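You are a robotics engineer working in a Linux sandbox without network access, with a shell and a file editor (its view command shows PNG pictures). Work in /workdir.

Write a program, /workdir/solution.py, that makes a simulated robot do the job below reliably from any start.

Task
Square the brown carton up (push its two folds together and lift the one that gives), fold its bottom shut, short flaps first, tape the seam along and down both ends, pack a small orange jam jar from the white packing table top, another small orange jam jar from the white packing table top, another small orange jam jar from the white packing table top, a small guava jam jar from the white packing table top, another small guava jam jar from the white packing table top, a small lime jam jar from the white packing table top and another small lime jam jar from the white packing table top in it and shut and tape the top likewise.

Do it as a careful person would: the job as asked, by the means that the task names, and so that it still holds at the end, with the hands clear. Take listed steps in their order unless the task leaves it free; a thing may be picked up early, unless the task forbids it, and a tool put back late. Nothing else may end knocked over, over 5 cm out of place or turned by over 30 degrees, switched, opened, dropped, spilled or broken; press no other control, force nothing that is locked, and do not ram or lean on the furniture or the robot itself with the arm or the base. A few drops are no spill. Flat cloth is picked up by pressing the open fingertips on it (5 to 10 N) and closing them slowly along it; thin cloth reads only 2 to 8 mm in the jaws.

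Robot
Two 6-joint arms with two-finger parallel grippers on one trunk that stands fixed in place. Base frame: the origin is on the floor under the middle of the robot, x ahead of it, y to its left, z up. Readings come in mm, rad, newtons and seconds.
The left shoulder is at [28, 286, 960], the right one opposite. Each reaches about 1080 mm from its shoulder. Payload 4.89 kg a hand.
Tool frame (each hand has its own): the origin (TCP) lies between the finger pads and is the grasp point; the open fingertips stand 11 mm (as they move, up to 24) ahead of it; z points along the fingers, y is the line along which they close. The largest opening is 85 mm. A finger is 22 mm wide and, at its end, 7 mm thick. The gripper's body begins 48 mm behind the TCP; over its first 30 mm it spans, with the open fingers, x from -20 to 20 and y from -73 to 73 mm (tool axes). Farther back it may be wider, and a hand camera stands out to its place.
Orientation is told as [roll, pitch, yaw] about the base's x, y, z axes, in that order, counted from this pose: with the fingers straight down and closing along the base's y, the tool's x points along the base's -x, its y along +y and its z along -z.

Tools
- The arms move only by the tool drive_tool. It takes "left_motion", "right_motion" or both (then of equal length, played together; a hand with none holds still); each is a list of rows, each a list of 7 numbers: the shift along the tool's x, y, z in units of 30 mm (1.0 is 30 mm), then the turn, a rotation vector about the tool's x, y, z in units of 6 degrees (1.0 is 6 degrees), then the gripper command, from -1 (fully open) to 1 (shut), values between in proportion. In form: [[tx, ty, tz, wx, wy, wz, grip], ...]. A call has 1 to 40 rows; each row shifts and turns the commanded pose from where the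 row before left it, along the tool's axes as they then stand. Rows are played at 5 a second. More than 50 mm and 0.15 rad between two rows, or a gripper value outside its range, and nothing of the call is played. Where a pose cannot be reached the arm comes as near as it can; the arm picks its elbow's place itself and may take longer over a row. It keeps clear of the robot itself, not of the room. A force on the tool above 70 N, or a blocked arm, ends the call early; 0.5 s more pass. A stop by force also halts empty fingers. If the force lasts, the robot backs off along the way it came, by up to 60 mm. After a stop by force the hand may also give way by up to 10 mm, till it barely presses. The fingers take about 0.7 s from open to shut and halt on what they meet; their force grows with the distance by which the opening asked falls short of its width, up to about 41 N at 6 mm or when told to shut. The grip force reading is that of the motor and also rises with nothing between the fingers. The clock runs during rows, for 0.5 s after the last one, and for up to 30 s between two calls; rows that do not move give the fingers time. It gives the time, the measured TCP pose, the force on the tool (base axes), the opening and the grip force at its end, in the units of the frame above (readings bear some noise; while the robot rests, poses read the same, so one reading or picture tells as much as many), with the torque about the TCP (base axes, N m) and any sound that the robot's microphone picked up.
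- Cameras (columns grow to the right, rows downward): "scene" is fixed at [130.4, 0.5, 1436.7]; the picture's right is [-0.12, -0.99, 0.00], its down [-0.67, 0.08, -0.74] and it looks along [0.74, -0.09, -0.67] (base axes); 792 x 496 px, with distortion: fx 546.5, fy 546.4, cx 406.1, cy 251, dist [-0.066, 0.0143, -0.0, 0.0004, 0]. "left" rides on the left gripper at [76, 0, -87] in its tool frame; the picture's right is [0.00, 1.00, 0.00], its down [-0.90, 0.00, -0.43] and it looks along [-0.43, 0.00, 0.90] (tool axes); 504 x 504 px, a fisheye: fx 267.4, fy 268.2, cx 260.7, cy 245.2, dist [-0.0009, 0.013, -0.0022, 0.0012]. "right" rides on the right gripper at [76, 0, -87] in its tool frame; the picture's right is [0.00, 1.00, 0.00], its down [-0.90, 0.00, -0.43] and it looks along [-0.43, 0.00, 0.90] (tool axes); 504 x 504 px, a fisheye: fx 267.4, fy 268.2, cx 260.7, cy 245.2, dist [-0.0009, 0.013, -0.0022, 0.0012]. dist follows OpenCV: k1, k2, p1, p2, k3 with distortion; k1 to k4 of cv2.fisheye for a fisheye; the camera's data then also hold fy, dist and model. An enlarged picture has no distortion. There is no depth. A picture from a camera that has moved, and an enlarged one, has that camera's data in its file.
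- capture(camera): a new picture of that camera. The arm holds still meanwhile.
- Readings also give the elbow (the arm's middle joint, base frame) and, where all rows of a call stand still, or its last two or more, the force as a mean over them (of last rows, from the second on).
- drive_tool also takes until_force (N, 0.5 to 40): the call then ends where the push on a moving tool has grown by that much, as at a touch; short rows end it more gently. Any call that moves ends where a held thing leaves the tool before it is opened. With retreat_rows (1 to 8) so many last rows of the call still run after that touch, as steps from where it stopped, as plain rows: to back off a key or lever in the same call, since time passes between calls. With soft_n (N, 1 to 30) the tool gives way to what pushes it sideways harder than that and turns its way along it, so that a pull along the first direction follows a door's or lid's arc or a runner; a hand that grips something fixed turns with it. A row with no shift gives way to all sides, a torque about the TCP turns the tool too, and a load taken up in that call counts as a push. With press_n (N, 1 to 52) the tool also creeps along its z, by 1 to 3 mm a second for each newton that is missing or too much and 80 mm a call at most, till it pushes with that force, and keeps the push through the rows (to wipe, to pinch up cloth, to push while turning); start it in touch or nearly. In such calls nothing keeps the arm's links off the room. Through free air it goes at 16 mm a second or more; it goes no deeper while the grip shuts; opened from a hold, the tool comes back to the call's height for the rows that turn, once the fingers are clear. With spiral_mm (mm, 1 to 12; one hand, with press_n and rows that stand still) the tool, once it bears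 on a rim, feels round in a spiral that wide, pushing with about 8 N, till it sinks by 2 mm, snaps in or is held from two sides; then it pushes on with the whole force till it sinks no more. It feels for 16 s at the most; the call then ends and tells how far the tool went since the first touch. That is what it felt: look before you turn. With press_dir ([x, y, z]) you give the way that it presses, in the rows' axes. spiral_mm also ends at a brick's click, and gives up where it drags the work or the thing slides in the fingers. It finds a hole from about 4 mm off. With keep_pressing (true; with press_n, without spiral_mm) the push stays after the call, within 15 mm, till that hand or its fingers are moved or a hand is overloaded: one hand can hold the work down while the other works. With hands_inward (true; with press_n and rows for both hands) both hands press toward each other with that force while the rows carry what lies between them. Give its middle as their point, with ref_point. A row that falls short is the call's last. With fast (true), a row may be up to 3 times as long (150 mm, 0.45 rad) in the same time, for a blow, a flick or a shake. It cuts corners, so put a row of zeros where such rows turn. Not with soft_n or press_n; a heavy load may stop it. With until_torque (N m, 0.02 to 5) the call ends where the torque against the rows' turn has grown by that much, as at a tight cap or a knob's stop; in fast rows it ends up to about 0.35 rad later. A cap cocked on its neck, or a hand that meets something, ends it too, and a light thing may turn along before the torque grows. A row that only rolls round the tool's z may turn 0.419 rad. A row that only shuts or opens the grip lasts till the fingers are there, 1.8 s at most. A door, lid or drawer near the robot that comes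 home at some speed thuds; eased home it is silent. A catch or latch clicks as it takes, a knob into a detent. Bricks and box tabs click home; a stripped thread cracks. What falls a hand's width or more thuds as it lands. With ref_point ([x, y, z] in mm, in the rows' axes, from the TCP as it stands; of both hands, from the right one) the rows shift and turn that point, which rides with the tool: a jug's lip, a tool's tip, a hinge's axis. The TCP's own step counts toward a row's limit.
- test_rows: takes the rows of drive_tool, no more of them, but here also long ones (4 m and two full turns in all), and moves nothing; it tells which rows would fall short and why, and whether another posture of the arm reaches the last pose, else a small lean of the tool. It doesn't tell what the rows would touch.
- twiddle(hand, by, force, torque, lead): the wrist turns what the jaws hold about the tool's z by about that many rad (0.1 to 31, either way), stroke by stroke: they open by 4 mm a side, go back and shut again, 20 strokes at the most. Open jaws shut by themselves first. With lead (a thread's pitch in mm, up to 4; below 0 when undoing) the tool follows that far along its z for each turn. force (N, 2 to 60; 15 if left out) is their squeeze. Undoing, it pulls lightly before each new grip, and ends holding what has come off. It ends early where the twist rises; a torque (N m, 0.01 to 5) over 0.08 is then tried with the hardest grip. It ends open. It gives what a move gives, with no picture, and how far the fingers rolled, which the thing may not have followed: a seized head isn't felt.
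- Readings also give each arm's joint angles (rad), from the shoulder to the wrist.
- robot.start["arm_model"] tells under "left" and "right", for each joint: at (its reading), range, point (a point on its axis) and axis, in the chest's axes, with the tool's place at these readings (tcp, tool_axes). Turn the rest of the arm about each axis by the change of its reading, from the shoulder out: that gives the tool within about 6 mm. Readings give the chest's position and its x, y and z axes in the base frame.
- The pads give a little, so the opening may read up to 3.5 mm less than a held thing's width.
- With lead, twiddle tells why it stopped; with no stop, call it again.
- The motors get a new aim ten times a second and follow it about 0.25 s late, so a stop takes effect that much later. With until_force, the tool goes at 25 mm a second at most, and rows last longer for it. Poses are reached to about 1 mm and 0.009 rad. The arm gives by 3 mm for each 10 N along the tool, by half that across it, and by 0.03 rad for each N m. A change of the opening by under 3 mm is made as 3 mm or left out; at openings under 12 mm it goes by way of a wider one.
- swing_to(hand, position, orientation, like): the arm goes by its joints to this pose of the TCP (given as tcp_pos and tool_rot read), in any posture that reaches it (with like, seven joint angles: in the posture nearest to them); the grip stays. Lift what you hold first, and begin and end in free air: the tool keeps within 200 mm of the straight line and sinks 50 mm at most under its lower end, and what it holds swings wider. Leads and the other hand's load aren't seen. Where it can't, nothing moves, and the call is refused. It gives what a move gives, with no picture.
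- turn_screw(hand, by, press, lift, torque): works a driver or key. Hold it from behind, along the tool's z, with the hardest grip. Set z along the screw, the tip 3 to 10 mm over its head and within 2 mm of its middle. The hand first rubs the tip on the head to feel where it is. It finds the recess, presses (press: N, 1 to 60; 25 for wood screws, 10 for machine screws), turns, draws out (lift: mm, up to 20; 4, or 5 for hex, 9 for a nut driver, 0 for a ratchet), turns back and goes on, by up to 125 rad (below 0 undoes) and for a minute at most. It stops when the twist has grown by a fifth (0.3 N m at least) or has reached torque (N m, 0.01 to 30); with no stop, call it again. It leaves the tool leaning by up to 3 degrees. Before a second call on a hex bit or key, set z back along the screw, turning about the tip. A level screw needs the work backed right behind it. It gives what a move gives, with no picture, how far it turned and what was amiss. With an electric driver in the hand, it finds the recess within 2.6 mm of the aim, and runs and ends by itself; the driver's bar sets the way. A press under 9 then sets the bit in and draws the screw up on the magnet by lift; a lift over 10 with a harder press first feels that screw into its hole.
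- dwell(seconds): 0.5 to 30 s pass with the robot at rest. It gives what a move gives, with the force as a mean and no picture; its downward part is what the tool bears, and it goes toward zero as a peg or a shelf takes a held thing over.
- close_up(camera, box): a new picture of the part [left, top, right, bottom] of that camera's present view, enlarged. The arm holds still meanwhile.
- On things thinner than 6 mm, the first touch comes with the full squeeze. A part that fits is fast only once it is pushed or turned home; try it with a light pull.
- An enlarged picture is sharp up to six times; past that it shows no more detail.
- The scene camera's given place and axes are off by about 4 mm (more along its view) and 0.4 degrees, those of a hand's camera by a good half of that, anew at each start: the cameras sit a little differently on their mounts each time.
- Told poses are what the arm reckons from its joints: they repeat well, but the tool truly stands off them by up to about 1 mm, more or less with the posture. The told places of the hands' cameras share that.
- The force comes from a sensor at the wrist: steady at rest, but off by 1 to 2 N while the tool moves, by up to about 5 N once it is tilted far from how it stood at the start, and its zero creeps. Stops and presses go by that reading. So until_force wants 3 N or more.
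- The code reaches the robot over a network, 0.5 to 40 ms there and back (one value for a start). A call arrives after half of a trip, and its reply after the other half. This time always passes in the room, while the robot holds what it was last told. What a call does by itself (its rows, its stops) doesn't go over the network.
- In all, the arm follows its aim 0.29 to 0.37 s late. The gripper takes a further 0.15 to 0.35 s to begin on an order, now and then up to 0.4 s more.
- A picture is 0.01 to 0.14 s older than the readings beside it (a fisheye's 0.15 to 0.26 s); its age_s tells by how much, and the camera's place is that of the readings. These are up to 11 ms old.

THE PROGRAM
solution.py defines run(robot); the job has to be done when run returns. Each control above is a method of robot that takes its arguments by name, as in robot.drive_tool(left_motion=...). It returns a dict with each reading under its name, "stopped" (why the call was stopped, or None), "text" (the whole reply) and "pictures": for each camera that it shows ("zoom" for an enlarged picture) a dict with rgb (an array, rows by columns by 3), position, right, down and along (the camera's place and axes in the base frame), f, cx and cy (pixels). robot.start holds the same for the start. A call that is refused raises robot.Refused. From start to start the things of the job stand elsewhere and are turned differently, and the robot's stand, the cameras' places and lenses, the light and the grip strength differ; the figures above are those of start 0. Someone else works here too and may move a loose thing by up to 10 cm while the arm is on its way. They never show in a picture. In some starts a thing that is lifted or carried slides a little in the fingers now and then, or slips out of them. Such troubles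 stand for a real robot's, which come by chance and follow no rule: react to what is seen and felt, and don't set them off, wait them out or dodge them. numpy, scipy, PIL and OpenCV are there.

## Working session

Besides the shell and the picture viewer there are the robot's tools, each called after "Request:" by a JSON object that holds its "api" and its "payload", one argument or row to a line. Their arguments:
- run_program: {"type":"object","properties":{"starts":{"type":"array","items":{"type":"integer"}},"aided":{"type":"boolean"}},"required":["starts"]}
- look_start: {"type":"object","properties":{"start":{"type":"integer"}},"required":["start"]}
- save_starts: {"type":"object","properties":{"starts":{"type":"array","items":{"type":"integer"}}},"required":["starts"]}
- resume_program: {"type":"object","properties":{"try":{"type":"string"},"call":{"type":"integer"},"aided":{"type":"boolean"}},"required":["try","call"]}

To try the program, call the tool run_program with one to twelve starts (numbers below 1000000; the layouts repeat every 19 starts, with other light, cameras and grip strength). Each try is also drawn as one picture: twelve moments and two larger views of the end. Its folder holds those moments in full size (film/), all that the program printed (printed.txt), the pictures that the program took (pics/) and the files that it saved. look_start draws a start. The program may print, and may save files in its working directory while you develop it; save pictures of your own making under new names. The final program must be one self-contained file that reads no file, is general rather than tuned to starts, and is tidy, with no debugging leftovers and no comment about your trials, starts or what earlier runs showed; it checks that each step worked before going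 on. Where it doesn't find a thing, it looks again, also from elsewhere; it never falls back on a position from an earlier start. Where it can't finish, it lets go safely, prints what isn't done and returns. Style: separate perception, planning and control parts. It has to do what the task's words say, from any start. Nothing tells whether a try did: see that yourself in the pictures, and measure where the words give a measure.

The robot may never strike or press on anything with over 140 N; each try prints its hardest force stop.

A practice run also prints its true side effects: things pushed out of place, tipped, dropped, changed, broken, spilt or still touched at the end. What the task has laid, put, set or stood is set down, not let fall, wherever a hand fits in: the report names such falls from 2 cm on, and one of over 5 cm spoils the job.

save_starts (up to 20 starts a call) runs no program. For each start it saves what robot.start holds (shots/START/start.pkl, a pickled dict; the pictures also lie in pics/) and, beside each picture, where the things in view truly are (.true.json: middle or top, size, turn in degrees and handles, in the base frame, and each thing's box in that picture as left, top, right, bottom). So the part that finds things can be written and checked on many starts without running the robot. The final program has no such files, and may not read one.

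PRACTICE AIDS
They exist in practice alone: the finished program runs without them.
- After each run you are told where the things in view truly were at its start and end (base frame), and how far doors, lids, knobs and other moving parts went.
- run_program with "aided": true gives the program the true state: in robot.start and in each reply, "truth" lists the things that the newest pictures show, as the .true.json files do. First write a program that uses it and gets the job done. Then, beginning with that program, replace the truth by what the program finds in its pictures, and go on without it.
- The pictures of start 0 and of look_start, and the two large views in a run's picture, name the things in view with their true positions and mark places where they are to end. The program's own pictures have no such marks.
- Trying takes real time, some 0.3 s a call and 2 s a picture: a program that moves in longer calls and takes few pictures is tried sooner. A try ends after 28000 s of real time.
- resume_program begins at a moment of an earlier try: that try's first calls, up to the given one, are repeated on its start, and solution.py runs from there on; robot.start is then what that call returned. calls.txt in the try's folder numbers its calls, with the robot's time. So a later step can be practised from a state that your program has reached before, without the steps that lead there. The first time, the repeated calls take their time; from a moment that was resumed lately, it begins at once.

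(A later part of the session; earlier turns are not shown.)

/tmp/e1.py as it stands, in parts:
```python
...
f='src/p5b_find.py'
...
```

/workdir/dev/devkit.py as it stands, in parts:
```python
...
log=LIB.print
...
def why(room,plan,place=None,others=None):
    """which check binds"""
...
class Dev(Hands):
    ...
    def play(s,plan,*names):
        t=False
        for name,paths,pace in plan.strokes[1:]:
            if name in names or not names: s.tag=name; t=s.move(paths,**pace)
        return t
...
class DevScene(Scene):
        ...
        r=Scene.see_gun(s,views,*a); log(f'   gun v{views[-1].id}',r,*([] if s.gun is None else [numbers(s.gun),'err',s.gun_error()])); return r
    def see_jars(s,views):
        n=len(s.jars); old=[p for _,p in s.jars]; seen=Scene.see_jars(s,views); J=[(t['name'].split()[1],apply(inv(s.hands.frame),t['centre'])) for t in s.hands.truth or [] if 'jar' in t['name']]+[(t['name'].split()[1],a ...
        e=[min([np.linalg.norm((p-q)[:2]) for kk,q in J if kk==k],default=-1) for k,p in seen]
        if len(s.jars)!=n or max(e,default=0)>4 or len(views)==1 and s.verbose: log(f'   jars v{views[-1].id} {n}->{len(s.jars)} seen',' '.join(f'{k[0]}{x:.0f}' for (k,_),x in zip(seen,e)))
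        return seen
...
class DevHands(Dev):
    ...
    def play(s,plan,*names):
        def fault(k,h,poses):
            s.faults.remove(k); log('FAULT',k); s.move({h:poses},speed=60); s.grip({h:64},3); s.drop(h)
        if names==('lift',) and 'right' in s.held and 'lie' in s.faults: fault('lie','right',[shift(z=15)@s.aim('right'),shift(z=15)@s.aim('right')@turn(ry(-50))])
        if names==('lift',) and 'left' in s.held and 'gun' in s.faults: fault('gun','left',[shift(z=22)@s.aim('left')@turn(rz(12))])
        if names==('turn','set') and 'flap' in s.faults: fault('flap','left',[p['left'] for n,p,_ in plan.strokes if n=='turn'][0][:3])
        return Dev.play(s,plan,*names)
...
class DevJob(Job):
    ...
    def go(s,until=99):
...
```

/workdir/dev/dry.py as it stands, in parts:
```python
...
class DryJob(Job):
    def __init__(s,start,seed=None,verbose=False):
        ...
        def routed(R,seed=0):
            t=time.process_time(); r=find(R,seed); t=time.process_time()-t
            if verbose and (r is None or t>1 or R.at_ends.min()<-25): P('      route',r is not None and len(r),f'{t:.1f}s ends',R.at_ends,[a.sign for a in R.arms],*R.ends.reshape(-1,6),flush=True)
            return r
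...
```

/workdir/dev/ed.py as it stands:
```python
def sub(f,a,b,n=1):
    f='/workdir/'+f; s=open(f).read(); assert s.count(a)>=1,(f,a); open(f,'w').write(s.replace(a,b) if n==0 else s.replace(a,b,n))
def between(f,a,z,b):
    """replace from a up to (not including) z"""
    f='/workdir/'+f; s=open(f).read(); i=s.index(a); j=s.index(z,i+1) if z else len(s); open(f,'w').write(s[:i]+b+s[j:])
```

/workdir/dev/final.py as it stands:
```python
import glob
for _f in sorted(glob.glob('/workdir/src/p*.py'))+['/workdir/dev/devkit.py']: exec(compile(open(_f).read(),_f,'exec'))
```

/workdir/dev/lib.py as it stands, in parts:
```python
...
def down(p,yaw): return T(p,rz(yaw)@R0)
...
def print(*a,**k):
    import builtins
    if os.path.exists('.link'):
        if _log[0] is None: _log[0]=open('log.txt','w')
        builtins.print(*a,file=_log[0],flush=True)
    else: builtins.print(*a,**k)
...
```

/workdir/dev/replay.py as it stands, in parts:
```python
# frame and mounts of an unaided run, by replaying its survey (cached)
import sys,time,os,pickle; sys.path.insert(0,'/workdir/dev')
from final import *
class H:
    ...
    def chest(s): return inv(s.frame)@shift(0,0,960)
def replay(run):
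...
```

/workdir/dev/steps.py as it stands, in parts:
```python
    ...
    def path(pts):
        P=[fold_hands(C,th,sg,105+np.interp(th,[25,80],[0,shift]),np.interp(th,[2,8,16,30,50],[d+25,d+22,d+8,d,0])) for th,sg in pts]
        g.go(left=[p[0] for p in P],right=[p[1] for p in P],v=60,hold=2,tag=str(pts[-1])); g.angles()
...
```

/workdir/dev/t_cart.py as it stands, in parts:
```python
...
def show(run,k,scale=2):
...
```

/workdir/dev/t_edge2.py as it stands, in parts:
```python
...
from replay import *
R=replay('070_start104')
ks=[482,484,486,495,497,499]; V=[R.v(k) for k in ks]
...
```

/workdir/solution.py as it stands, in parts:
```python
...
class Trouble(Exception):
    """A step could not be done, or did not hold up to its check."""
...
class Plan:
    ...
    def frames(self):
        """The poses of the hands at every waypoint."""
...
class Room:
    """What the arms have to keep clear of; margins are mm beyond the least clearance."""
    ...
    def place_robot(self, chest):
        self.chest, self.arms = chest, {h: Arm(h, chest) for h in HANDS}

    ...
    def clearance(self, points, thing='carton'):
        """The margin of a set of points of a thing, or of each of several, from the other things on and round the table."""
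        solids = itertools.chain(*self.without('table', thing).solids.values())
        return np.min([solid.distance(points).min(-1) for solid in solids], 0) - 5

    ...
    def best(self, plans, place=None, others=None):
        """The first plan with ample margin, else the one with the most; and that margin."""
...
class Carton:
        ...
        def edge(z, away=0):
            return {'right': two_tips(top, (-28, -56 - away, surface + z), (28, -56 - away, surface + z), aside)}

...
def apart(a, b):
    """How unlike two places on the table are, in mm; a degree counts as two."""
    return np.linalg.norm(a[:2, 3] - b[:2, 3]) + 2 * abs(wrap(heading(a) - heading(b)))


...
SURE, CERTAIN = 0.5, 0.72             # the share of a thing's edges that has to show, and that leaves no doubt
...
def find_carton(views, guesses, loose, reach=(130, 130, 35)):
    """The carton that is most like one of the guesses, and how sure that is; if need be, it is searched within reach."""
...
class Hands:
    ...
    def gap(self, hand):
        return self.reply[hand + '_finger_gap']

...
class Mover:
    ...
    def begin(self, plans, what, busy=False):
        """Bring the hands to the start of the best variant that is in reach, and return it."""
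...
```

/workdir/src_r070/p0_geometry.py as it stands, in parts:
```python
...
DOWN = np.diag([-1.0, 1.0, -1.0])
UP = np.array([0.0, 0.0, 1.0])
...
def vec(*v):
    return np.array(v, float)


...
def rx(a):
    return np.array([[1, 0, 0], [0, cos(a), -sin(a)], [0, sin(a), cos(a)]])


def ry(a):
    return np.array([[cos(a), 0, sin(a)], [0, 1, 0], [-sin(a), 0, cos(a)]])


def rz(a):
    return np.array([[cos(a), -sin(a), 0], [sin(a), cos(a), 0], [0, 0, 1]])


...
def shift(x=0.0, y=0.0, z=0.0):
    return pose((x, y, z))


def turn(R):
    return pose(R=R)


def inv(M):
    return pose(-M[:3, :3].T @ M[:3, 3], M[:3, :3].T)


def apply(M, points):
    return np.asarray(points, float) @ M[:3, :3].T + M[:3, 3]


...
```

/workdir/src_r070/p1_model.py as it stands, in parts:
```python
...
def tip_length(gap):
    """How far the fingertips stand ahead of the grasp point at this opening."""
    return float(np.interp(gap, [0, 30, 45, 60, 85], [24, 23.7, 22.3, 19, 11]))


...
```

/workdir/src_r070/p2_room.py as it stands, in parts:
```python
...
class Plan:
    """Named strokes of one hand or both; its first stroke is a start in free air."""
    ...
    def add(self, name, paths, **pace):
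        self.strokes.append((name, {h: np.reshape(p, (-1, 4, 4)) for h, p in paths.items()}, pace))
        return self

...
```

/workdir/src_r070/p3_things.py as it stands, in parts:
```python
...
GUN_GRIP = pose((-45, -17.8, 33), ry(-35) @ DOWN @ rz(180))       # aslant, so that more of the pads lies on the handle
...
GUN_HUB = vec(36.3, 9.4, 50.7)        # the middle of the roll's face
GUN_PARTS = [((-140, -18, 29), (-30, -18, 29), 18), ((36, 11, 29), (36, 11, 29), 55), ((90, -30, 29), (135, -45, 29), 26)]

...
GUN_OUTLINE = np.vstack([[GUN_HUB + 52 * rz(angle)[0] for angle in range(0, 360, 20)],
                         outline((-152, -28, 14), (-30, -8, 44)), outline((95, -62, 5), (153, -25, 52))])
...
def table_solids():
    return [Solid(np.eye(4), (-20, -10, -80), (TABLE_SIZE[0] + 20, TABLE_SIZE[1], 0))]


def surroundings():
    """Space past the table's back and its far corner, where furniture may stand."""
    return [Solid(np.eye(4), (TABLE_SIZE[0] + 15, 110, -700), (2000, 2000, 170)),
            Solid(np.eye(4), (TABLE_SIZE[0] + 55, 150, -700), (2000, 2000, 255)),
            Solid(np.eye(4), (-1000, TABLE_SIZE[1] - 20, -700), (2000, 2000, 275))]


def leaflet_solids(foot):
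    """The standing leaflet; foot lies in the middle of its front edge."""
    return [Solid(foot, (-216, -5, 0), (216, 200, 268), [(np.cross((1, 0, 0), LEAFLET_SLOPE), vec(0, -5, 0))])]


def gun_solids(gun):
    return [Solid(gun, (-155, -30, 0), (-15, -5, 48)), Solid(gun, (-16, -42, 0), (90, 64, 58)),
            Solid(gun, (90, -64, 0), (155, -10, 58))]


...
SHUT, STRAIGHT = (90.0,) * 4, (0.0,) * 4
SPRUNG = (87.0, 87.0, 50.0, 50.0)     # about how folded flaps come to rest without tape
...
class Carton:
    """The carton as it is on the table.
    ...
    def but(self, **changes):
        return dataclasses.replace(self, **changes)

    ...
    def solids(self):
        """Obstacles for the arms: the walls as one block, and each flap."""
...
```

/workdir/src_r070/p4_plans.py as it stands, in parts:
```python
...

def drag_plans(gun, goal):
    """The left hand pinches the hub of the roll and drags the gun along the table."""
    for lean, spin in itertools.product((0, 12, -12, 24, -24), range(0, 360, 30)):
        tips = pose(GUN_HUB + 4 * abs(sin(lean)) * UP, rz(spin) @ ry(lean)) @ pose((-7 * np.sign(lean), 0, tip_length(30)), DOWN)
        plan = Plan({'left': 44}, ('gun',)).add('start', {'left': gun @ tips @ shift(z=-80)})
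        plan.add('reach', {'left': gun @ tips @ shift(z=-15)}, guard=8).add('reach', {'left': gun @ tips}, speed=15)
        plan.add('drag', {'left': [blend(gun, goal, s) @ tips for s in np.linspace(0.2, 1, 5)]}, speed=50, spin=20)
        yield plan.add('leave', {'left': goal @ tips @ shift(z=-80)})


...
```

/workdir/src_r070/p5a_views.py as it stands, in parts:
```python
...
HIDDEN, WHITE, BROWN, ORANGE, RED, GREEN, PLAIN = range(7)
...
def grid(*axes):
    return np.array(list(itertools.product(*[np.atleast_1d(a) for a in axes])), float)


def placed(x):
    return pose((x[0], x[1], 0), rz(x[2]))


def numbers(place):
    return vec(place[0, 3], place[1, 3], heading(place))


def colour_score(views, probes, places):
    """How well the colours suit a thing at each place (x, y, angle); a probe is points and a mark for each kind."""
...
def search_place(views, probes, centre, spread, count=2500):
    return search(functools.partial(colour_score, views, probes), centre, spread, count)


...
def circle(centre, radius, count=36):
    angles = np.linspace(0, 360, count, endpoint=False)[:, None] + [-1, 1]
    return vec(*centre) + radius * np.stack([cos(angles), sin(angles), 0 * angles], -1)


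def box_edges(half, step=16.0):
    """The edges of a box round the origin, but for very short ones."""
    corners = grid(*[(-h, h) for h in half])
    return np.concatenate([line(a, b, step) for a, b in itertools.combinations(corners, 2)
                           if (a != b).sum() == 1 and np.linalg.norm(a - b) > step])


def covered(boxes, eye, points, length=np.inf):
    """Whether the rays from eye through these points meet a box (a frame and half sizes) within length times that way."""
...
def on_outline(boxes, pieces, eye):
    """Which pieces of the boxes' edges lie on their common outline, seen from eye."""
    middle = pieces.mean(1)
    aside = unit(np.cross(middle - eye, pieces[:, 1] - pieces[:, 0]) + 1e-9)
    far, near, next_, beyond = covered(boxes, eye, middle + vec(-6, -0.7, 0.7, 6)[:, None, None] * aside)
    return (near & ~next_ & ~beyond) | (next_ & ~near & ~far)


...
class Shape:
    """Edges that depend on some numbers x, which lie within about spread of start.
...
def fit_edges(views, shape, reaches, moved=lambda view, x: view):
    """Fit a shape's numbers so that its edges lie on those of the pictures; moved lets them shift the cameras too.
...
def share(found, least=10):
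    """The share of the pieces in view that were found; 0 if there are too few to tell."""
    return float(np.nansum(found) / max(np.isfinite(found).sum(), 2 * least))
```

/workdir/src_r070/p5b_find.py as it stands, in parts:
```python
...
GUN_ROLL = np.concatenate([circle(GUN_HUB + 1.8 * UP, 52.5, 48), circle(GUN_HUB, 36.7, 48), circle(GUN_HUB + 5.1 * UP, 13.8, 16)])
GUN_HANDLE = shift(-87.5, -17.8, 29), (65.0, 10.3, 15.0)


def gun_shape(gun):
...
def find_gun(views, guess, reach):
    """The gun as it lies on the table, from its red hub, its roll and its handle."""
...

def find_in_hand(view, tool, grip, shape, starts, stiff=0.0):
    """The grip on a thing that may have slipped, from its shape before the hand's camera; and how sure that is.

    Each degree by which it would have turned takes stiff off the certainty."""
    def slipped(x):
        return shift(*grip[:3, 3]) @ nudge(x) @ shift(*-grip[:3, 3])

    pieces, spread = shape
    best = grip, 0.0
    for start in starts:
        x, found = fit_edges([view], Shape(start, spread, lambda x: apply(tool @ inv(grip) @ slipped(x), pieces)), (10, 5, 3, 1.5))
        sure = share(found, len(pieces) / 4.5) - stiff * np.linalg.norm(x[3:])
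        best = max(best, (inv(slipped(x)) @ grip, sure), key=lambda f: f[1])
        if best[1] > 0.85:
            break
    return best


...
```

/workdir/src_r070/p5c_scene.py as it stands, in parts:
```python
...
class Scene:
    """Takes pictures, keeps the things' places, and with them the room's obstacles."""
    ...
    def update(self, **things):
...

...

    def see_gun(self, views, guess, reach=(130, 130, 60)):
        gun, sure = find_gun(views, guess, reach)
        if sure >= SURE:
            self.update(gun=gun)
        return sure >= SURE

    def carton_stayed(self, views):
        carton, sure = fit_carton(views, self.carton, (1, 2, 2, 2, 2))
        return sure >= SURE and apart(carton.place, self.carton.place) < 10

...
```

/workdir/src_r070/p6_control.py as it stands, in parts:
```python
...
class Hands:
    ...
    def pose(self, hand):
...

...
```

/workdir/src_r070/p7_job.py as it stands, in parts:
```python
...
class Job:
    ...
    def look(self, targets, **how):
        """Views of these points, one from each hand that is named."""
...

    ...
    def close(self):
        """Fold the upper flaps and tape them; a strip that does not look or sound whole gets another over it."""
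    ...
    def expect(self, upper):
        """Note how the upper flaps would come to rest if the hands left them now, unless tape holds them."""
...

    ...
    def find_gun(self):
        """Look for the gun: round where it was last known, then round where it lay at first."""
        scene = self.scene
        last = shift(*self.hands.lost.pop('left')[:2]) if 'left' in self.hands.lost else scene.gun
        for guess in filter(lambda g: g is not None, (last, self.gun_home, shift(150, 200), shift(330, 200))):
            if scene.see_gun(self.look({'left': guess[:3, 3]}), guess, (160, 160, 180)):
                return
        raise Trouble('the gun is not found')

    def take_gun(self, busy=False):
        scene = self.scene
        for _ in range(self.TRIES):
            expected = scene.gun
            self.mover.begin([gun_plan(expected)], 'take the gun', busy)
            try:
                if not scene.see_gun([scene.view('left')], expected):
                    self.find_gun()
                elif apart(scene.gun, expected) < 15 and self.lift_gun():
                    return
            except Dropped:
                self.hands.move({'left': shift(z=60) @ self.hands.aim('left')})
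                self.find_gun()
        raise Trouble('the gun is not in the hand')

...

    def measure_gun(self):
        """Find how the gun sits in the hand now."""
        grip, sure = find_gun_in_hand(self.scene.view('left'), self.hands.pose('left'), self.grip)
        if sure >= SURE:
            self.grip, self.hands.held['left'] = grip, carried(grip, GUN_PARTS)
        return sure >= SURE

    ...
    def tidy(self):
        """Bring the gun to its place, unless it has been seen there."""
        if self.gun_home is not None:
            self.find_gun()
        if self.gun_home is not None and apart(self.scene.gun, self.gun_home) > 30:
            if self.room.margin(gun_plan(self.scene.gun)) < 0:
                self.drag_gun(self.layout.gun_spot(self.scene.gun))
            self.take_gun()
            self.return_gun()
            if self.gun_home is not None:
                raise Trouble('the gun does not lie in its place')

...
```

View /workdir/view/m.png

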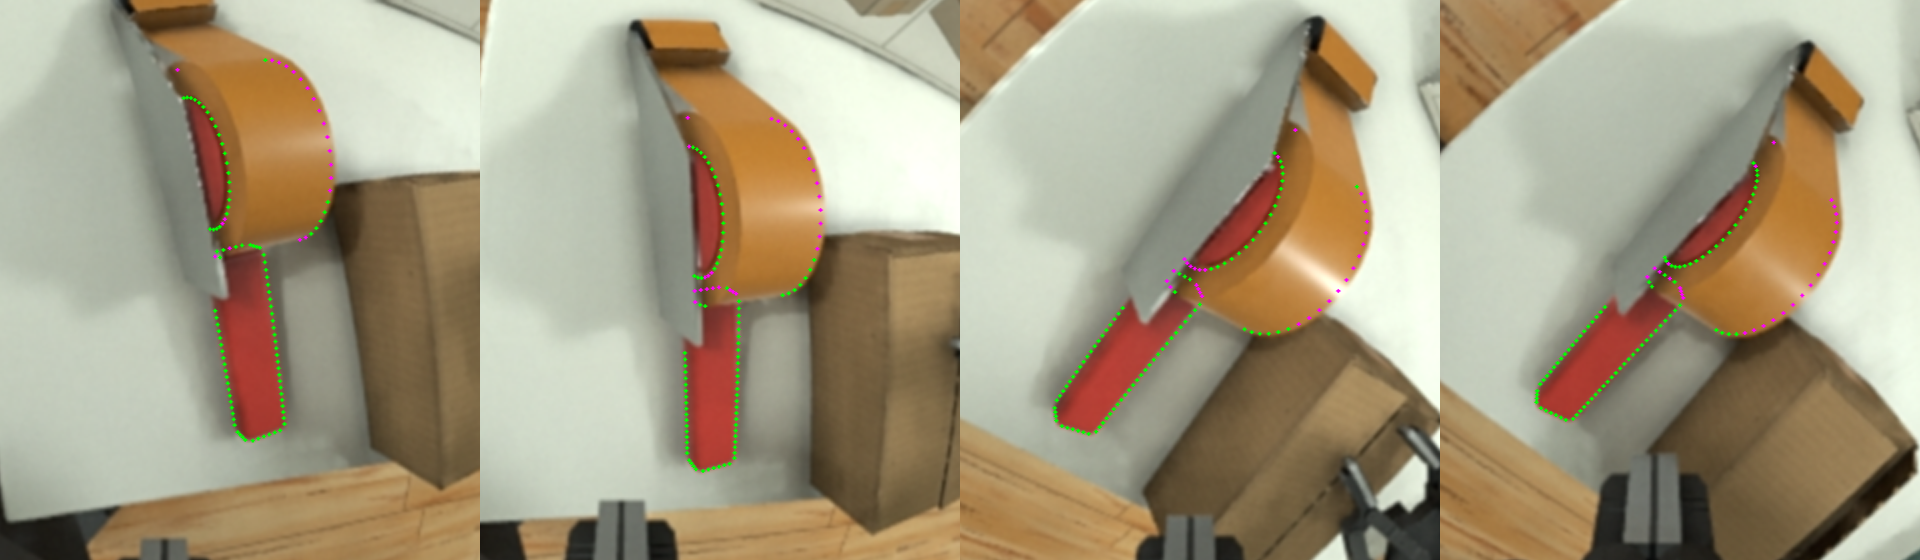

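```bash
cd /workdir && export OMP_NUM_THREADS=1 OPENBLAS_NUM_THREADS=1; python - <<'E'
import sys; sys.path.insert(0,'dev')
from ed import *
sub('src/p3_things.py',"GUN_PARTS = [","""GUN_EDGES = [pose((0, 29, 47), ry(-7.7) @ rx(90)),                 # after a fall it may stand on its roller, or on its roll
             pose((0, -29, 48), ry(-21) @ rx(-90))]
GUN_PARTS = [""")
sub('src/p4_plans.py',"def drag_plans(gun, goal):",'''def tipping(gun, angle):
    """The motion that tips a gun on edge by this angle toward its plate, on which it belongs."""
    pivot = pose(apply(gun, GUN_HUB * (1, 1, 0)) * (1, 1, 0), np.c_[-gun[:3, 2], np.cross(gun[:3, 2], UP), UP])
    return pivot @ turn(ry(angle)) @ inv(pivot)


def tip_plans(gun):
    """The shut left hand pushes the top of the upright roll until the gun lies down."""
    outward = gun[:3, 2]
    beside = apply(gun, GUN_HUB) * (1, 1, 0) + 88 * UP + 16 * outward
    for lean, spin in itertools.product((0, 12, -12, 24, -24), range(0, 360, 30)):
        tool = pose(R=rz(spin) @ ry(lean) @ DOWN) @ shift(z=-tip_length(0))
        way = [shift(*apply(tipping(gun, angle), beside)) @ tool for angle in range(0, 51, 10)]
        plan = Plan({'left': 0}, ('gun',)).add('start', {'left': shift(*(8 * outward + 70 * UP)) @ way[0]})
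        plan.add('reach', {'left': shift(*8 * outward) @ way[0]}, guard=8).add('push', {'left': way}, speed=30, rest=3)
        yield plan.add('leave', {'left': shift(z=70) @ way[-1]})


def drag_plans(gun, goal):''')
sub('src/p5b_find.py',"def find_in_hand(view",'''def upright_gun_shape(place, stance):
    rims = np.concatenate([circle(GUN_HUB + height * UP, radius, 48)
                           for height, radius in ((1.8, 52.5), (-47, 52.5), (0, 36.7), (-47, 36.7))])
    pieces, middles = np.concatenate([rims, apply(GUN_HANDLE[0], box_edges(GUN_HANDLE[1], 5))]), rims.mean(1)
    outward = (middles - GUN_HUB) * (1, 1, 0)

    def shown(x, eye):
        eye = apply(inv(placed(x) @ stance), eye)
        face = (eye - middles)[:, 2] * (middles[:, 2] - 29) > 0
        side = (((eye - middles) * outward).sum(1) > 0) & (np.linalg.norm(outward, axis=1) > 45)
        return np.r_[face ^ side, on_outline([GUN_HANDLE], pieces[len(rims):], eye)] & ~covered([GUN_PLATE], eye, pieces.mean(1), 1.0)

    return Shape(place, vec(8, 8, 4), lambda x: apply(placed(x) @ stance, pieces), shown)


def find_upright_gun(views, guess, reach):
    """The gun as it stands on one of its edges, from the top of its roll and its handle."""
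    def fit(stance):
        top = apply(stance, GUN_HUB * (1, 1, 0) + 29 * UP) + grid((-30, 0, 30), (-18, 18), 42)
        probes = [(top, {ORANGE: 0.7, BROWN: 0.4, WHITE: -1, RED: -0.3}),
                  (apply(stance, grid(np.linspace(-145, -55, 8), -18, (19, 39))), {RED: 1, WHITE: -0.5, BROWN: -0.5})]
        place = search_place(views, probes, numbers(guess), reach, 5000)
        x, found = fit_edges(views, upright_gun_shape(place, stance), (12, 8, 5, 2.5))
        return placed(x) @ stance, share(found, 40)

    return max(map(fit, GUN_EDGES), key=lambda f: f[1])


def find_in_hand(view''')
sub('src/p5b_find.py',"(65.0, 10.3, 15.0)\n","(65.0, 10.3, 15.0)\nGUN_PLATE = shift(52, -25, 1.5), (98.0, 38.0, 1.5)\n")
E
cat > dev/t_edge3.py <<'E'
import sys; sys.path.insert(0,'/workdir/dev')
from replay import *
import time
R=replay('070_start104')
for k,c in R.ids():
    if k>=482 and c=='left':
        v=R.v(k); t=time.time(); g,q=find_upright_gun([v],R.gun,(160,160,180)); t=time.time()-t; f,qf=find_gun([v],R.gun,(160,160,180))
        print(k,f'up {q:.2f}',numbers(g),round(g[2,1]),f'flat {qf:.2f}',f'{t:.1f}s')
print('negatives'); out=[]
for k,c in R.ids():
    if 3<k<482 and c!='scene' and k%2==0:
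        v=R.v(k); g,q=find_upright_gun([v],R.gun,(160,160,180)); f,qf=find_gun([v],R.gun,(160,160,180)); out.append((round(q,2),round(qf,2),k))
print(sorted(out)[::-1][:14],len(out))
E
python dev/t_edge3.py
```

```text
482 up 0.94 [118.1 185.9 103.7] 1 flat 0.34 0.1s
484 up 0.57 [114.3 178.1 106.6] 1 flat 0.27 0.1s
486 up 0.88 [117.9 185.  103.9] 1 flat 0.27 0.1s
489 up 0.56 [216.7  28.7 -76.2] 1 flat 0.21 0.1s
492 up 0.58 [214.1  38.9 -76.4] 1 flat 0.59 0.1s
495 up 0.62 [117.1 180.  105.3] 1 flat 0.23 0.1s
497 up 0.89 [117.9 185.  103.9] 1 flat 0.24 0.1s
499 up 0.70 [120.1 178.6 103.8] 1 flat 0.38 0.1s
501 up 0.56 [158.4  26.3 -75.2] -1 flat 0.62 0.1s
504 up 0.57 [116.7 179.6 105.6] 1 flat 0.23 0.1s
506 up 0.72 [116.8 183.7 104.7] 1 flat 0.23 0.1s
508 up 0.68 [120.3 178.7 103.8] 1 flat 0.48 0.1s
510 up 0.60 [161.3  25.7 -72.8] -1 flat 0.63 0.1s
513 up 0.55 [114.6 177.6 107.1] 1 flat 0.26 0.1s
515 up 0.61 [117.  176.  105.5] 1 flat 0.27 0.1s
517 up 0.70 [120.1 178.5 103.8] 1 flat 0.36 0.1s
519 up 0.50 [159.   26.1 -74.5] -1 flat 0.64 0.1s
522 up 0.66 [116.1 179.  106. ] 1 flat 0.32 0.1s
524 up 0.62 [116.6 178.4 105.3] 1 flat 0.25 0.1s
526 up 0.68 [178.1 183.7 104. ] -1 flat 0.36 0.1s
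negatives
[(0.72, 0.72, 170), (0.7, 0.46, 100), (0.59, 0.61, 160), (0.59, 0.53, 344), (0.56, 0.9, 222), (0.53, 0.94, 226), (0.53, 0.82, 454), (0.53, 0.75, 258), (0.52, 0.79, 322), (0.52, 0.7, 36), (0.52, 0.56, 288), (0.52, 0.46, 82), (0.51, 0.58, 462), (0.51, 0.26, 436)] 51
```

```bash
cd /workdir && export OMP_NUM_THREADS=1 OPENBLAS_NUM_THREADS=1; python - <<'E'
import sys; sys.path.insert(0,'dev')
from ed import *
between('src/p5b_find.py',"def upright_gun_shape","def find_in_hand(view",'''GUN_RIMS = np.concatenate([circle(GUN_HUB + height * UP, radius, 48)
                           for height, radius in ((1.8, 52.5), (-47, 52.5), (0, 36.7), (-47, 36.7))])


def upright_gun_shape(place, stance):
    handle, middles = apply(GUN_HANDLE[0], box_edges(GUN_HANDLE[1], 5)), GUN_RIMS.mean(1)
    pieces, outward = np.concatenate([GUN_RIMS, handle]), (middles - GUN_HUB) * (1, 1, 0)

    def shown(x, eye):
        eye = apply(inv(placed(x) @ stance), eye)
        face = (eye - middles)[:, 2] * (middles[:, 2] - 29) > 0
        side = (((eye - middles) * outward).sum(1) > 0) & (np.linalg.norm(outward, axis=1) > 45)
        return np.r_[face ^ side, on_outline([GUN_HANDLE], handle, eye)] & ~covered([GUN_PLATE], eye, pieces.mean(1), 1.0)

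    return Shape(numbers(place), vec(8, 8, 4), lambda x: apply(placed(x) @ stance, pieces), shown)


def find_upright_gun(views, guess, reach):
    """The gun as it stands on one of its edges, from its roll and its handle; both have to show."""
    fits = []
    for stance in GUN_EDGES:
        top = apply(stance, GUN_HUB * (1, 1, 0) + 29 * UP) + grid((-30, 0, 30), (-18, 18), 42)
        probes = [(top, {ORANGE: 0.7, BROWN: 0.4, WHITE: -1, RED: -0.3}),
                  (apply(stance, grid(np.linspace(-145, -55, 8), -18, (19, 39))), {RED: 1, WHITE: -0.5, BROWN: -0.5})]
        place = placed(search_place(views, probes, numbers(guess), reach, 5000))
        for along in (0, 9, -9, 18, -18):
            x, found = fit_edges(views, upright_gun_shape(place @ shift(along), stance), (10, 6, 4, 2.5))
            fits.append((placed(x) @ stance, min(share(part, 15) for part in np.split(found, [len(GUN_RIMS)], 1))))
    return max(fits, key=lambda f: f[1])


''')
E
python dev/t_edge3.py
```

```text
482 up 0.59 [116.9 184.6 104.6] 1 flat 0.34 0.2s
484 up 0.52 [114.7 190.4 105. ] 1 flat 0.27 0.2s
486 up 0.39 [115.7 182.7 105.4] 1 flat 0.27 0.2s
489 up 0.30 [220.3  13.  -76.3] 1 flat 0.21 0.2s
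492 up 0.25 [165.4  26.7 -70.7] -1 flat 0.59 0.2s
495 up 0.80 [118.7 184.7 103.8] 1 flat 0.23 0.2s
497 up 0.83 [117.9 185.2 103.8] 1 flat 0.24 0.2s
499 up 0.63 [118.4 184.9 103.9] 1 flat 0.38 0.2s
501 up 0.27 [161.1  25.9 -72.9] -1 flat 0.62 0.2s
504 up 0.38 [160.7 213.9 107.3] -1 flat 0.23 0.2s
506 up 0.39 [115.9 182.5 105.3] 1 flat 0.23 0.2s
508 up 0.67 [118.5 185.  104. ] 1 flat 0.48 0.2s
510 up 0.32 [224.   22.2 -71.9] 1 flat 0.63 0.2s
513 up 0.39 [110.1 192.2 107.9] 1 flat 0.26 0.2s
515 up 0.83 [117.9 185.  103.9] 1 flat 0.27 0.2s
517 up 0.67 [118.3 184.8 104. ] 1 flat 0.36 0.2s
519 up 0.24 [213.6  57.8 -71.4] 1 flat 0.64 0.2s
522 up 0.40 [116.8 182.7 105.2] 1 flat 0.32 0.2s
524 up 0.87 [117.7 185.3 103.9] 1 flat 0.25 0.2s
526 up 0.40 [173.6 201.7 104.1] -1 flat 0.36 0.2s
negatives
[(0.56, 0.53, 344), (0.56, 0.46, 100), (0.53, 0.9, 222), (0.52, 0.75, 258), (0.51, 0.54, 422), (0.5, 0.82, 454), (0.5, 0.7, 36), (0.5, 0.61, 160), (0.49, 0.79, 322), (0.49, 0.58, 462), (0.48, 0.88, 154), (0.47, 0.94, 90), (0.47, 0.79, 280), (0.46, 0.76, 388)] 51
```

```bash
cd /workdir && export OMP_NUM_THREADS=1 OPENBLAS_NUM_THREADS=1; python - <<'E'
import sys; sys.path.insert(0,'dev')
from ed import *
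between('src/p5b_find.py',"def find_upright_gun","def find_in_hand(view",'''def find_upright_gun(views, guess, reach):
    """The gun as it stands on one of its edges, from its roll and its handle; both have to show."""
    def fit(stance):
        rims = apply(stance, np.vstack([circle(GUN_HUB + height * UP, 51, 18)[:, 0] for height in (0, -45)]))
        handle = apply(stance @ GUN_HANDLE[0], grid((-63, -50, -20, 10, 30), (-8.5, 8.5), (-13, 13)))
        probes = [(rims[rims[:, 2] > 68], {ORANGE: 1, BROWN: 0.4, WHITE: -1, RED: -0.3}), (handle, {RED: 1, WHITE: -0.5, BROWN: -0.5})]
        place = search_place(views, probes, search_place(views, probes, numbers(guess), reach, 8000), (15, 15, 8), 600)
        x, found = fit_edges(views, upright_gun_shape(placed(place), stance), (5, 3, 2.5))
        return placed(x) @ stance, min(share(part, 15) for part in np.split(found, [len(GUN_RIMS)], 1))

    return max(map(fit, GUN_EDGES), key=lambda f: f[1])


''')
E
python dev/t_edge3.py
```

```text
482 up 0.57 [117.  184.7 104.5] 1 flat 0.34 0.1s
484 up 0.48 [116.7 184.2 104.6] 1 flat 0.27 0.1s
486 up 0.78 [118.  184.8 103.8] 1 flat 0.27 0.1s
489 up 0.63 [118.3 184.9 104. ] 1 flat 0.21 0.1s
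492 up 0.23 [173.5 202.  104.2] -1 flat 0.59 0.1s
495 up 0.43 [117.1 183.4 104.8] 1 flat 0.23 0.1s
497 up 0.39 [116.1 183.  105.2] 1 flat 0.24 0.1s
499 up 0.60 [118.5 184.8 103.8] 1 flat 0.38 0.1s
501 up 0.27 [226.   15.3 -71.9] 1 flat 0.62 0.1s
504 up 0.47 [117.5 183.3 104.7] 1 flat 0.23 0.1s
506 up 0.78 [118.  185.  103.9] 1 flat 0.23 0.1s
508 up 0.67 [118.5 185.1 104. ] 1 flat 0.48 0.1s
510 up 0.33 [117.7 187.7 104.1] 1 flat 0.63 0.1s
513 up 0.40 [117.3 183.4 104.8] 1 flat 0.26 0.1s
515 up 0.48 [116.6 183.4 104.8] 1 flat 0.27 0.1s
517 up 0.63 [117.8 186.2 104. ] 1 flat 0.36 0.1s
519 up 0.27 [118.4 185.3 103.9] 1 flat 0.64 0.1s
522 up 0.48 [117.7 183.6 104.5] 1 flat 0.32 0.1s
524 up 0.41 [116.4 183.9 104.8] 1 flat 0.25 0.1s
526 up 0.67 [118.5 185.1 103.8] 1 flat 0.36 0.1s
negatives
[(0.56, 0.46, 100), (0.47, 0.88, 154), (0.46, 0.61, 160), (0.43, 0.61, 330), (0.42, 0.94, 90), (0.42, 0.39, 302), (0.33, 0.9, 222), (0.33, 0.74, 414), (0.31, 0.55, 474), (0.3, 0.94, 226), (0.3, 0.91, 192), (0.3, 0.89, 152), (0.3, 0.75, 258), (0.29, 0.79, 396)] 51
```

```bash
cd /workdir && export OMP_NUM_THREADS=1 OPENBLAS_NUM_THREADS=1; python - <<'E'
import sys; sys.path.insert(0,'dev')
from ed import *
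between('src/p5b_find.py',"GUN_RIMS = ","def find_in_hand(view",'''def find_upright_gun(views, guess, reach):
    """The gun as it stands on one of its edges, from the colours just inside the outlines of its roll and its handle."""
    def fit(stance):
        rims = apply(stance, np.vstack([circle(GUN_HUB + height * UP, 50, 18)[:, 0] for height in (-1, -44)]))
        handle = apply(stance @ GUN_HANDLE[0], grid((-62, -50, -20, 10, 30), (-8, 8), (-12, 12)))
        probes = [(rims[rims[:, 2] > 68], {ORANGE: 1, BROWN: 0.4, WHITE: -1, RED: -1}), (handle, {RED: 1, WHITE: -1, BROWN: -1})]
        place = search_place(views, probes, search_place(views, probes, numbers(guess), reach, 8000), (15, 15, 8), 600)
        return placed(place) @ stance, min(colour_score(views, [probe], place[None])[0] for probe in probes)

    return max(map(fit, GUN_EDGES), key=lambda f: f[1])


''')
sub('src/p5b_find.py',"GUN_PLATE = shift(52, -25, 1.5), (98.0, 38.0, 1.5)\n","")
E
cat >> dev/t_edge3.py <<'E'
print('pairs'); ks=[k for k,c in R.ids() if k>=482 and c=='left']
for a,b in zip(ks,ks[1:]):
    g,q=find_upright_gun([R.v(a),R.v(b)],R.gun,(160,160,180)); print(a,b,f'{q:.2f}',numbers(g),round(g[2,1]),end=' | ')
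ks=[k for q,qf,k in out if qf>.55]; o=[]
for a,b in zip(ks,ks[1:]):
    g,q=find_upright_gun([R.v(a),R.v(b)],R.gun,(160,160,180)); o.append((round(q,2),a,b))
print(); print(sorted(o)[::-1][:8],len(o))
E
python dev/t_edge3.py | sed 's/np.float64//g'
```

```text
482 up 1.00 [114.4 186.7 105.3] 1 flat 0.34 0.1s
484 up 0.96 [112.8 183.8 108. ] 1 flat 0.27 0.1s
486 up 0.96 [112.8 182.3 107.5] 1 flat 0.27 0.1s
489 up 0.56 [116.8 185.8 105.1] 1 flat 0.21 0.1s
492 up 0.53 [171.9   5.8 -70.6] -1 flat 0.59 0.1s
495 up 0.96 [114.1 183.8 106.6] 1 flat 0.23 0.1s
497 up 0.96 [112.4 183.7 106.2] 1 flat 0.24 0.1s
499 up 0.56 [116.4 186.8 102.6] 1 flat 0.38 0.1s
501 up 0.53 [169.3   8.4 -71.9] -1 flat 0.62 0.1s
504 up 0.96 [113.8 182.3 107.5] 1 flat 0.23 0.1s
506 up 0.96 [113.5 185.3 105.8] 1 flat 0.23 0.1s
508 up 0.56 [116.6 186.6 103. ] 1 flat 0.48 0.1s
510 up 0.24 [120.  183.6 102.4] 1 flat 0.63 0.1s
513 up 0.96 [115.8 183.5 104.2] 1 flat 0.26 0.1s
515 up 0.96 [113.1 180.8 106.9] 1 flat 0.27 0.1s
517 up 0.57 [161.   15.9 -76.3] -1 flat 0.36 0.1s
519 up 0.53 [166.5   2.6 -76.2] -1 flat 0.64 0.1s
522 up 0.96 [114.7 182.  105.7] 1 flat 0.32 0.1s
524 up 0.96 [113.  182.9 106.9] 1 flat 0.25 0.1s
526 up 0.56 [116.1 188.4 102.6] 1 flat 0.36 0.1s
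negatives
[((0.74), 0.25, 144), ((0.7), 0.9, 222), ((0.66), 0.61, 330), ((0.66), 0.55, 474), ((0.63), 0.89, 152), ((0.62), 0.79, 396), ((0.61), 0.62, 244), ((0.61), 0.58, 342), ((0.59), 0.91, 192), ((0.56), 0.61, 160), ((0.53), 0.88, 154), ((0.53), 0.78, 14), ((0.5), 0.74, 414), ((0.5), 0.64, 26)] 51
pairs
482 484 0.96 [114.  183.5 106.7] 1 | 484 486 0.96 [113.  184.1 107.7] 1 | 486 489 0.98 [116.3 186.3 105.8] 1 | 489 492 0.56 [116.7 185.7 104.4] 1 | 492 495 0.96 [115.7 184.8 105.4] 1 | 495 497 0.96 [115.  182.7 107. ] 1 | 497 499 0.98 [114.8 186.5 104.1] 1 | 499 501 0.56 [115.9 185.4 104. ] 1 | 501 504 0.96 [115.8 184.9 105. ] 1 | 504 506 0.96 [113.8 181.9 106.9] 1 | 506 508 0.98 [117.1 185.2 104.1] 1 | 508 510 0.56 [115.6 186.4 103.8] 1 | 510 513 0.96 [117.5 184.5 103.4] 1 | 513 515 0.96 [114.  182.4 107.8] 1 | 515 517 0.98 [117.2 187.1 103.5] 1 | 517 519 0.56 [116.8 186.3 104.9] 1 | 519 522 0.96 [116.6 186.  104.5] 1 | 522 524 0.96 [113.8 180.9 107.6] 1 | 524 526 0.98 [116.3 187.  104.9] 1 | 
[((0.69), 222, 226), ((0.62), 192, 222), ((0.61), 10, 14), ((0.6), 330, 342), ((0.59), 170, 192), ((0.56), 160, 170), ((0.55), 244, 258), ((0.55), 232, 244)] 26
```

```bash
cd /workdir && export OMP_NUM_THREADS=1 OPENBLAS_NUM_THREADS=1; python - <<'E'
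import sys; sys.path.insert(0,'dev')
from ed import *
sub('src/p5c_scene.py',"    def carton_stayed(self",'''    def seek_gun(self, views, guess, reach=(160, 160, 180)):
        """Find the gun after a fall, which may have left it on edge."""
        flat, upright = find_gun(views, guess, reach), find_upright_gun(views, guess, reach)
        gun, sure = upright if flat[1] < CERTAIN and upright[1] > 0.82 else flat
        if sure >= SURE:
            self.update(gun=gun)
        return sure >= SURE

    def carton_stayed(self''')
sub('src/p7_job.py',"scene.see_gun(self.look({'left': guess[:3, 3]}), guess, (160, 160, 180))","scene.seek_gun(self.look({'left': guess[:3, 3]}), guess)")
sub('src/p5c_scene.py',"def see_gun(self, views, guess, reach=(130, 130, 60)):\n        gun, sure = find_gun(views, guess, reach)","def see_gun(self, views, guess):\n        gun, sure = find_gun(views, guess, (130, 130, 60))")
sub('src/p7_job.py',"""            expected = scene.gun
""","""            expected = scene.gun
            if on_edge(expected):
                raise Trouble('the gun has fallen and stands on edge')
""")
sub('src/p3_things.py',"def gun_solids(gun):",'''def on_edge(gun):
    return gun[2, 2] < 0.5


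def gun_solids(gun):''')
sub('src/p7_job.py',"    def measure_gun(self):",'''    def lay_gun_flat(self):
        scene = self.scene
        flat = tipping(scene.gun, 90) @ scene.gun
        if self.room.clearance(apply(flat, GUN_OUTLINE), 'gun') < -17 or apply(flat, GUN_HUB)[:2].min() < 25:
            raise Trouble('there is no room to lay the gun flat')
        self.hands.play(self.mover.begin(tip_plans(scene.gun), 'lay the gun flat'))
        self.find_gun()
        if on_edge(scene.gun):
            raise Trouble('the gun still stands on edge')

    def measure_gun(self):''')
sub('src/p7_job.py',"""        if self.gun_home is not None:
            self.find_gun()
        if self.gun_home is not None and apart(self.scene.gun, self.gun_home) > 30:
""","""        if self.gun_home is None:
            return
        self.find_gun()
        if on_edge(self.scene.gun):
            self.lay_gun_flat()
        if apart(self.scene.gun, self.gun_home) > 30:
""")
sub('dev/devkit.py',"    def see_jars(s,views):","""    def seek_gun(s,views,*a):
        r=Scene.seek_gun(s,views,*a); A=(160,160,180); t=s.T.get('red tape gun'); log(f'   seek v{views[-1].id}',r,f'flat {find_gun(views,a[0],A)[1]:.2f} up {find_upright_gun(views,a[0],A)[1]:.2f}',*([] if s.gun is None else [numbers(s.gun),s.gun[2,:3]]),t and (apply(inv(s.hands.frame),t['centre']),t.get('tilt'))); return r
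    def see_jars(s,views):""")
E
grep -n "see_gun" src/*.py; sed -n '/^def apart/,/^class/p' solution.py
cat > dev/stub_edge.py <<'E'
import sys; sys.path.insert(0,'/workdir/dev')
from replay import *
def state():
    R=replay('070_start104')
    c,q=find_carton([R.v(471)],[Carton(pose((270,150,0),rz(100)),lower=SHUT,upper=SHUT,corner=89)],(2,1,1,1,1)); return R,c,q
def run(robot):
    R,c,q=state(); J=DevJob(robot); g=J.hands; g.n=442; g.frame=R.frame; J.room.place_robot(g.chest()); s=J.scene; s.whites=R.whites; s.mounts=R.mounts
    s.update(leaflet=R.leaflet,carton=c,gun=None,jars=[]); J.site=c.place; J.gun_home=R.gun; J.grip=GUN_GRIP; g.opening.update(left=0,right=g.gap('right'))
    g.lost['left']=(R.gun@GUN_GRIP)[:3,3]; first=[1]
    def step():
        if first:
            first.pop(); J.expect(SPRUNG); J.find_gun(); J.take_gun(busy=True)
        J.close()
    steps=[('close',step),('tidy',J.tidy)]; J.steps=lambda:steps; J.go()
E
python - <<'E'
import sys; sys.path.insert(0,'/workdir/dev')
from stub_edge import *
R,c,q=state(); print(numbers(c.place),q,c.pitch)
room=Room(inv(R.frame)@shift(0,0,960)); g,q=find_upright_gun([R.v(482)],R.gun,(160,160,180))
for up in (SHUT,SPRUNG):
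  room.solids=dict(table=table_solids(),around=surroundings(),leaflet=leaflet_solids(R.leaflet),gun=gun_solids(g),carton=c.but(upper=up).solids())
  p,m=room.best(tip_plans(g)); print(m,why(room,p)); flat=tipping(g,90)@g; print(flat,numbers(flat),apart(flat,R.gun),room.clearance(apply(flat,GUN_OUTLINE),'gun'))
print(p.frames['left'][:,:3,3], p.frames['left'][0,:3,:3])
E
```

```text
src/p5c_scene.py:92:    def see_gun(self, views, guess):
src/p7_job.py:289:                if not scene.see_gun([scene.view('left')], expected):
src/p7_job.py:350:        if self.scene.see_gun([self.scene.view('left')], home) and apart(self.scene.gun, home) < 30:
def apart(a, b):
    """How unlike two places on the table are, in mm; a degree counts as two."""
    return np.linalg.norm(a[:2, 3] - b[:2, 3]) + 2 * abs(wrap(heading(a) - heading(b)))


class Layout:
[335.8 136.7 106.3] 0.9125 0.0
15.0 l carton 39
[[ -0.4  -0.9  -0.   69. ]
 [  0.9  -0.4   0.  174.3]
 [  0.   -0.    1.    0. ]
 [  0.    0.    0.    1. ]] [ 69.  174.3 113. ] 88.93675844939563 101.2846072182357
15.0 l carton 37
[[ -0.4  -0.9  -0.   69. ]
 [  0.9  -0.4   0.  174.3]
 [  0.   -0.    1.    0. ]
 [  0.    0.    0.    1. ]] [ 69.  174.3 113. ] 88.93675844939563 101.2846072182357
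[[177.2 239.9 182. ]
 [177.2 239.9 112. ]
 [169.5 237.8 112. ]
 [153.8 233.5 122.2]
 [136.6 228.8 129.5]
 [118.5 223.8 133.6]
 [ 99.9 218.7 134.3]
 [ 81.5 213.7 131.7]
 [ 81.5 213.7 201.7]] [[-1.  0.  0.]
 [ 0.  1.  0.]
 [ 0.  0. -1.]]
```

```bash
cd /workdir && cat > solution.py <<'E'
import sys; sys.path.insert(0,'/workdir/dev')
from stub_edge import run
E
```

```text
(no output)
```

Request:
{"api": "resume_program", "payload": {
  "try": "070_start104",
  "call": 442,
  "aided": true
}}

```text
start 104: the program ran to its end; ended at 897 s after 58 calls; force stops 0; side effects: none; picture: runs/071_start104/film.png
truly, at the start (base frame, mm): small orange jam jar middle [692.0, -157.0, 766.0], turned -49.0 degrees; brown carton inside top [464.0, 37.0, 813.0], turned -53.0 degrees; small orange jam jar middle [719.0, -223.0, 766.0], turned -59.0 degrees; small orange jam jar middle [636.0, -190.0, 766.0], turned -55.0 degrees; small guava jam jar middle [771.0, -76.0, 766.0], turned -33.0 degrees; small guava jam jar middle [794.0, -157.0, 766.0], turned -73.0 degrees; small lime jam jar middle [866.0, -108.0, 766.0], turned -65.0 degrees; small lime jam jar middle [802.0, -8.0, 766.0], turned -37.0 degrees; carton leaflet middle [782.0, 267.0, 873.0], turned -45.0 degrees; brown carton left top flap middle [533.0, 132.0, 748.0], turned to 0.0 degrees (shut 90.0, open 0.0); brown carton front top flap middle [557.0, 106.0, 742.0], turned to 0.0 degrees (shut 90.0, open 0.0); brown carton right bottom flap middle [538.0, -126.0, 744.0], turned to -0.0 degrees (shut 90.0, open 0.0); brown carton back bottom flap middle [514.0, -100.0, 751.0], turned to 0.0 degrees (shut 90.0, open 0.0); red tape gun middle [396.0, 273.0, 769.0], turned 49.0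 degrees; brown carton left wall middle [473.0, 87.0, 748.0], turned to 2.0 degrees (shut 90.0, open 0.0); brown carton back top flap middle [640.0, -6.0, 751.0], turned to 0.0 degrees (shut 90.0, open 0.0)
truly, at the end (base frame, mm): brown carton middle [570.0, 17.0, 785.0], turned -119.0 degrees; small orange jam jar middle [544.0, 124.0, 773.0], turned 155.0 degrees; small orange jam jar middle [496.0, 112.0, 773.0], turned -150.0 degrees; small guava jam jar middle [508.0, 55.0, 769.0], turned 106.0 degrees; small lime jam jar middle [565.0, 73.0, 773.0], turned -20.0 degrees; brown carton back top flap middle [471.0, 78.0, 851.0], turned to 50.3 degrees (shut 90.0, open 0.0); brown carton right top flap middle [475.0, -9.0, 825.0], turned to 88.5 degrees (shut 90.0, open 0.0); brown carton front top flap middle [546.0, 30.0, 852.0], turned to 48.8 degrees (shut 90.0, open 0.0); brown carton right wall middle [457.0, -40.0, 785.0], turned to 92.3 degrees (shut 90.0, open 0.0); brown carton back wall middle [447.0, 91.0, 785.0], turned to 87.7 degrees (shut 90.0, open 0.0); brown carton left top flap middle [541.0, 117.0, 825.0], turned to 88.5 degrees (shut 90.0, open 0.0); red tape gun middle [347.0, 270.0, 783.0], turned 86.0 degrees; brown carton front bottom flap middle [538.0, 34.0, 742.0], turned to 90.0 degrees (shut 90.0, open 0.0); brown carton left wall middle [560.0, 147.0, 785.0], turned to 92.3 degrees (shut 90.0, open 0.0); brown carton left bottom flap middle [541.0, 117.0, 745.0], turned to 89.7 degrees (shut 90.0, open 0.0)
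truly, parts that move: brown carton left top flap turns from 90 (shut) to 0 (open) degrees: 0 at the start, -97.7 to 103.7 on the way, 88.5 at the end; brown carton front top flap turns from 90 (shut) to 0 (open) degrees: 0 at the start, -96.7 to 88.8 on the way, 48.8 at the end; brown carton right bottom flap turns from 90 (shut) to 0 (open) degrees: -0 at the start, -0 to 102.7 on the way, 89.7 at the end; brown carton back bottom flap turns from 90 (shut) to 0 (open) degrees: 0 at the start, -1.5 to 90.7 on the way, 90 at the end; brown carton left wall turns from 90 (shut) to 0 (open) degrees: 2 at the start, 2 to 135 on the way, 92.3 at the end; brown carton back top flap turns from 90 (shut) to 0 (open) degrees: 0 at the start, -96.9 to 90.7 on the way, 50.3 at the end; brown carton right wall turns from 90 (shut) to 0 (open) degrees: 2 at the start, 2 to 135 on the way, 92.3 at the end; brown carton back wall turns from 90 (shut) to 0 (open) degrees: 178 at the start, 45 to 178 on the way, 87.7 at the end
```

```bash
cd /workdir; cut -c1-220 runs/071_start104/printed.txt; ls runs/071_start104/pics | grep png | tr '\n' ' '
```

```text
487_left.png 488_scene.png 491_left.png 492_right.png 494_left.png 501_left.png 502_scene.png 504_left.png 505_right.png 507_left.png 509_left.png 511_left.png 518_left.png 519_scene.png 521_left.png 522_right.png 524_left.png 528_scene.png 531_left.png 532_right.png 534_left.png 541_left.png 542_scene.png 543_zoom.png 
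```

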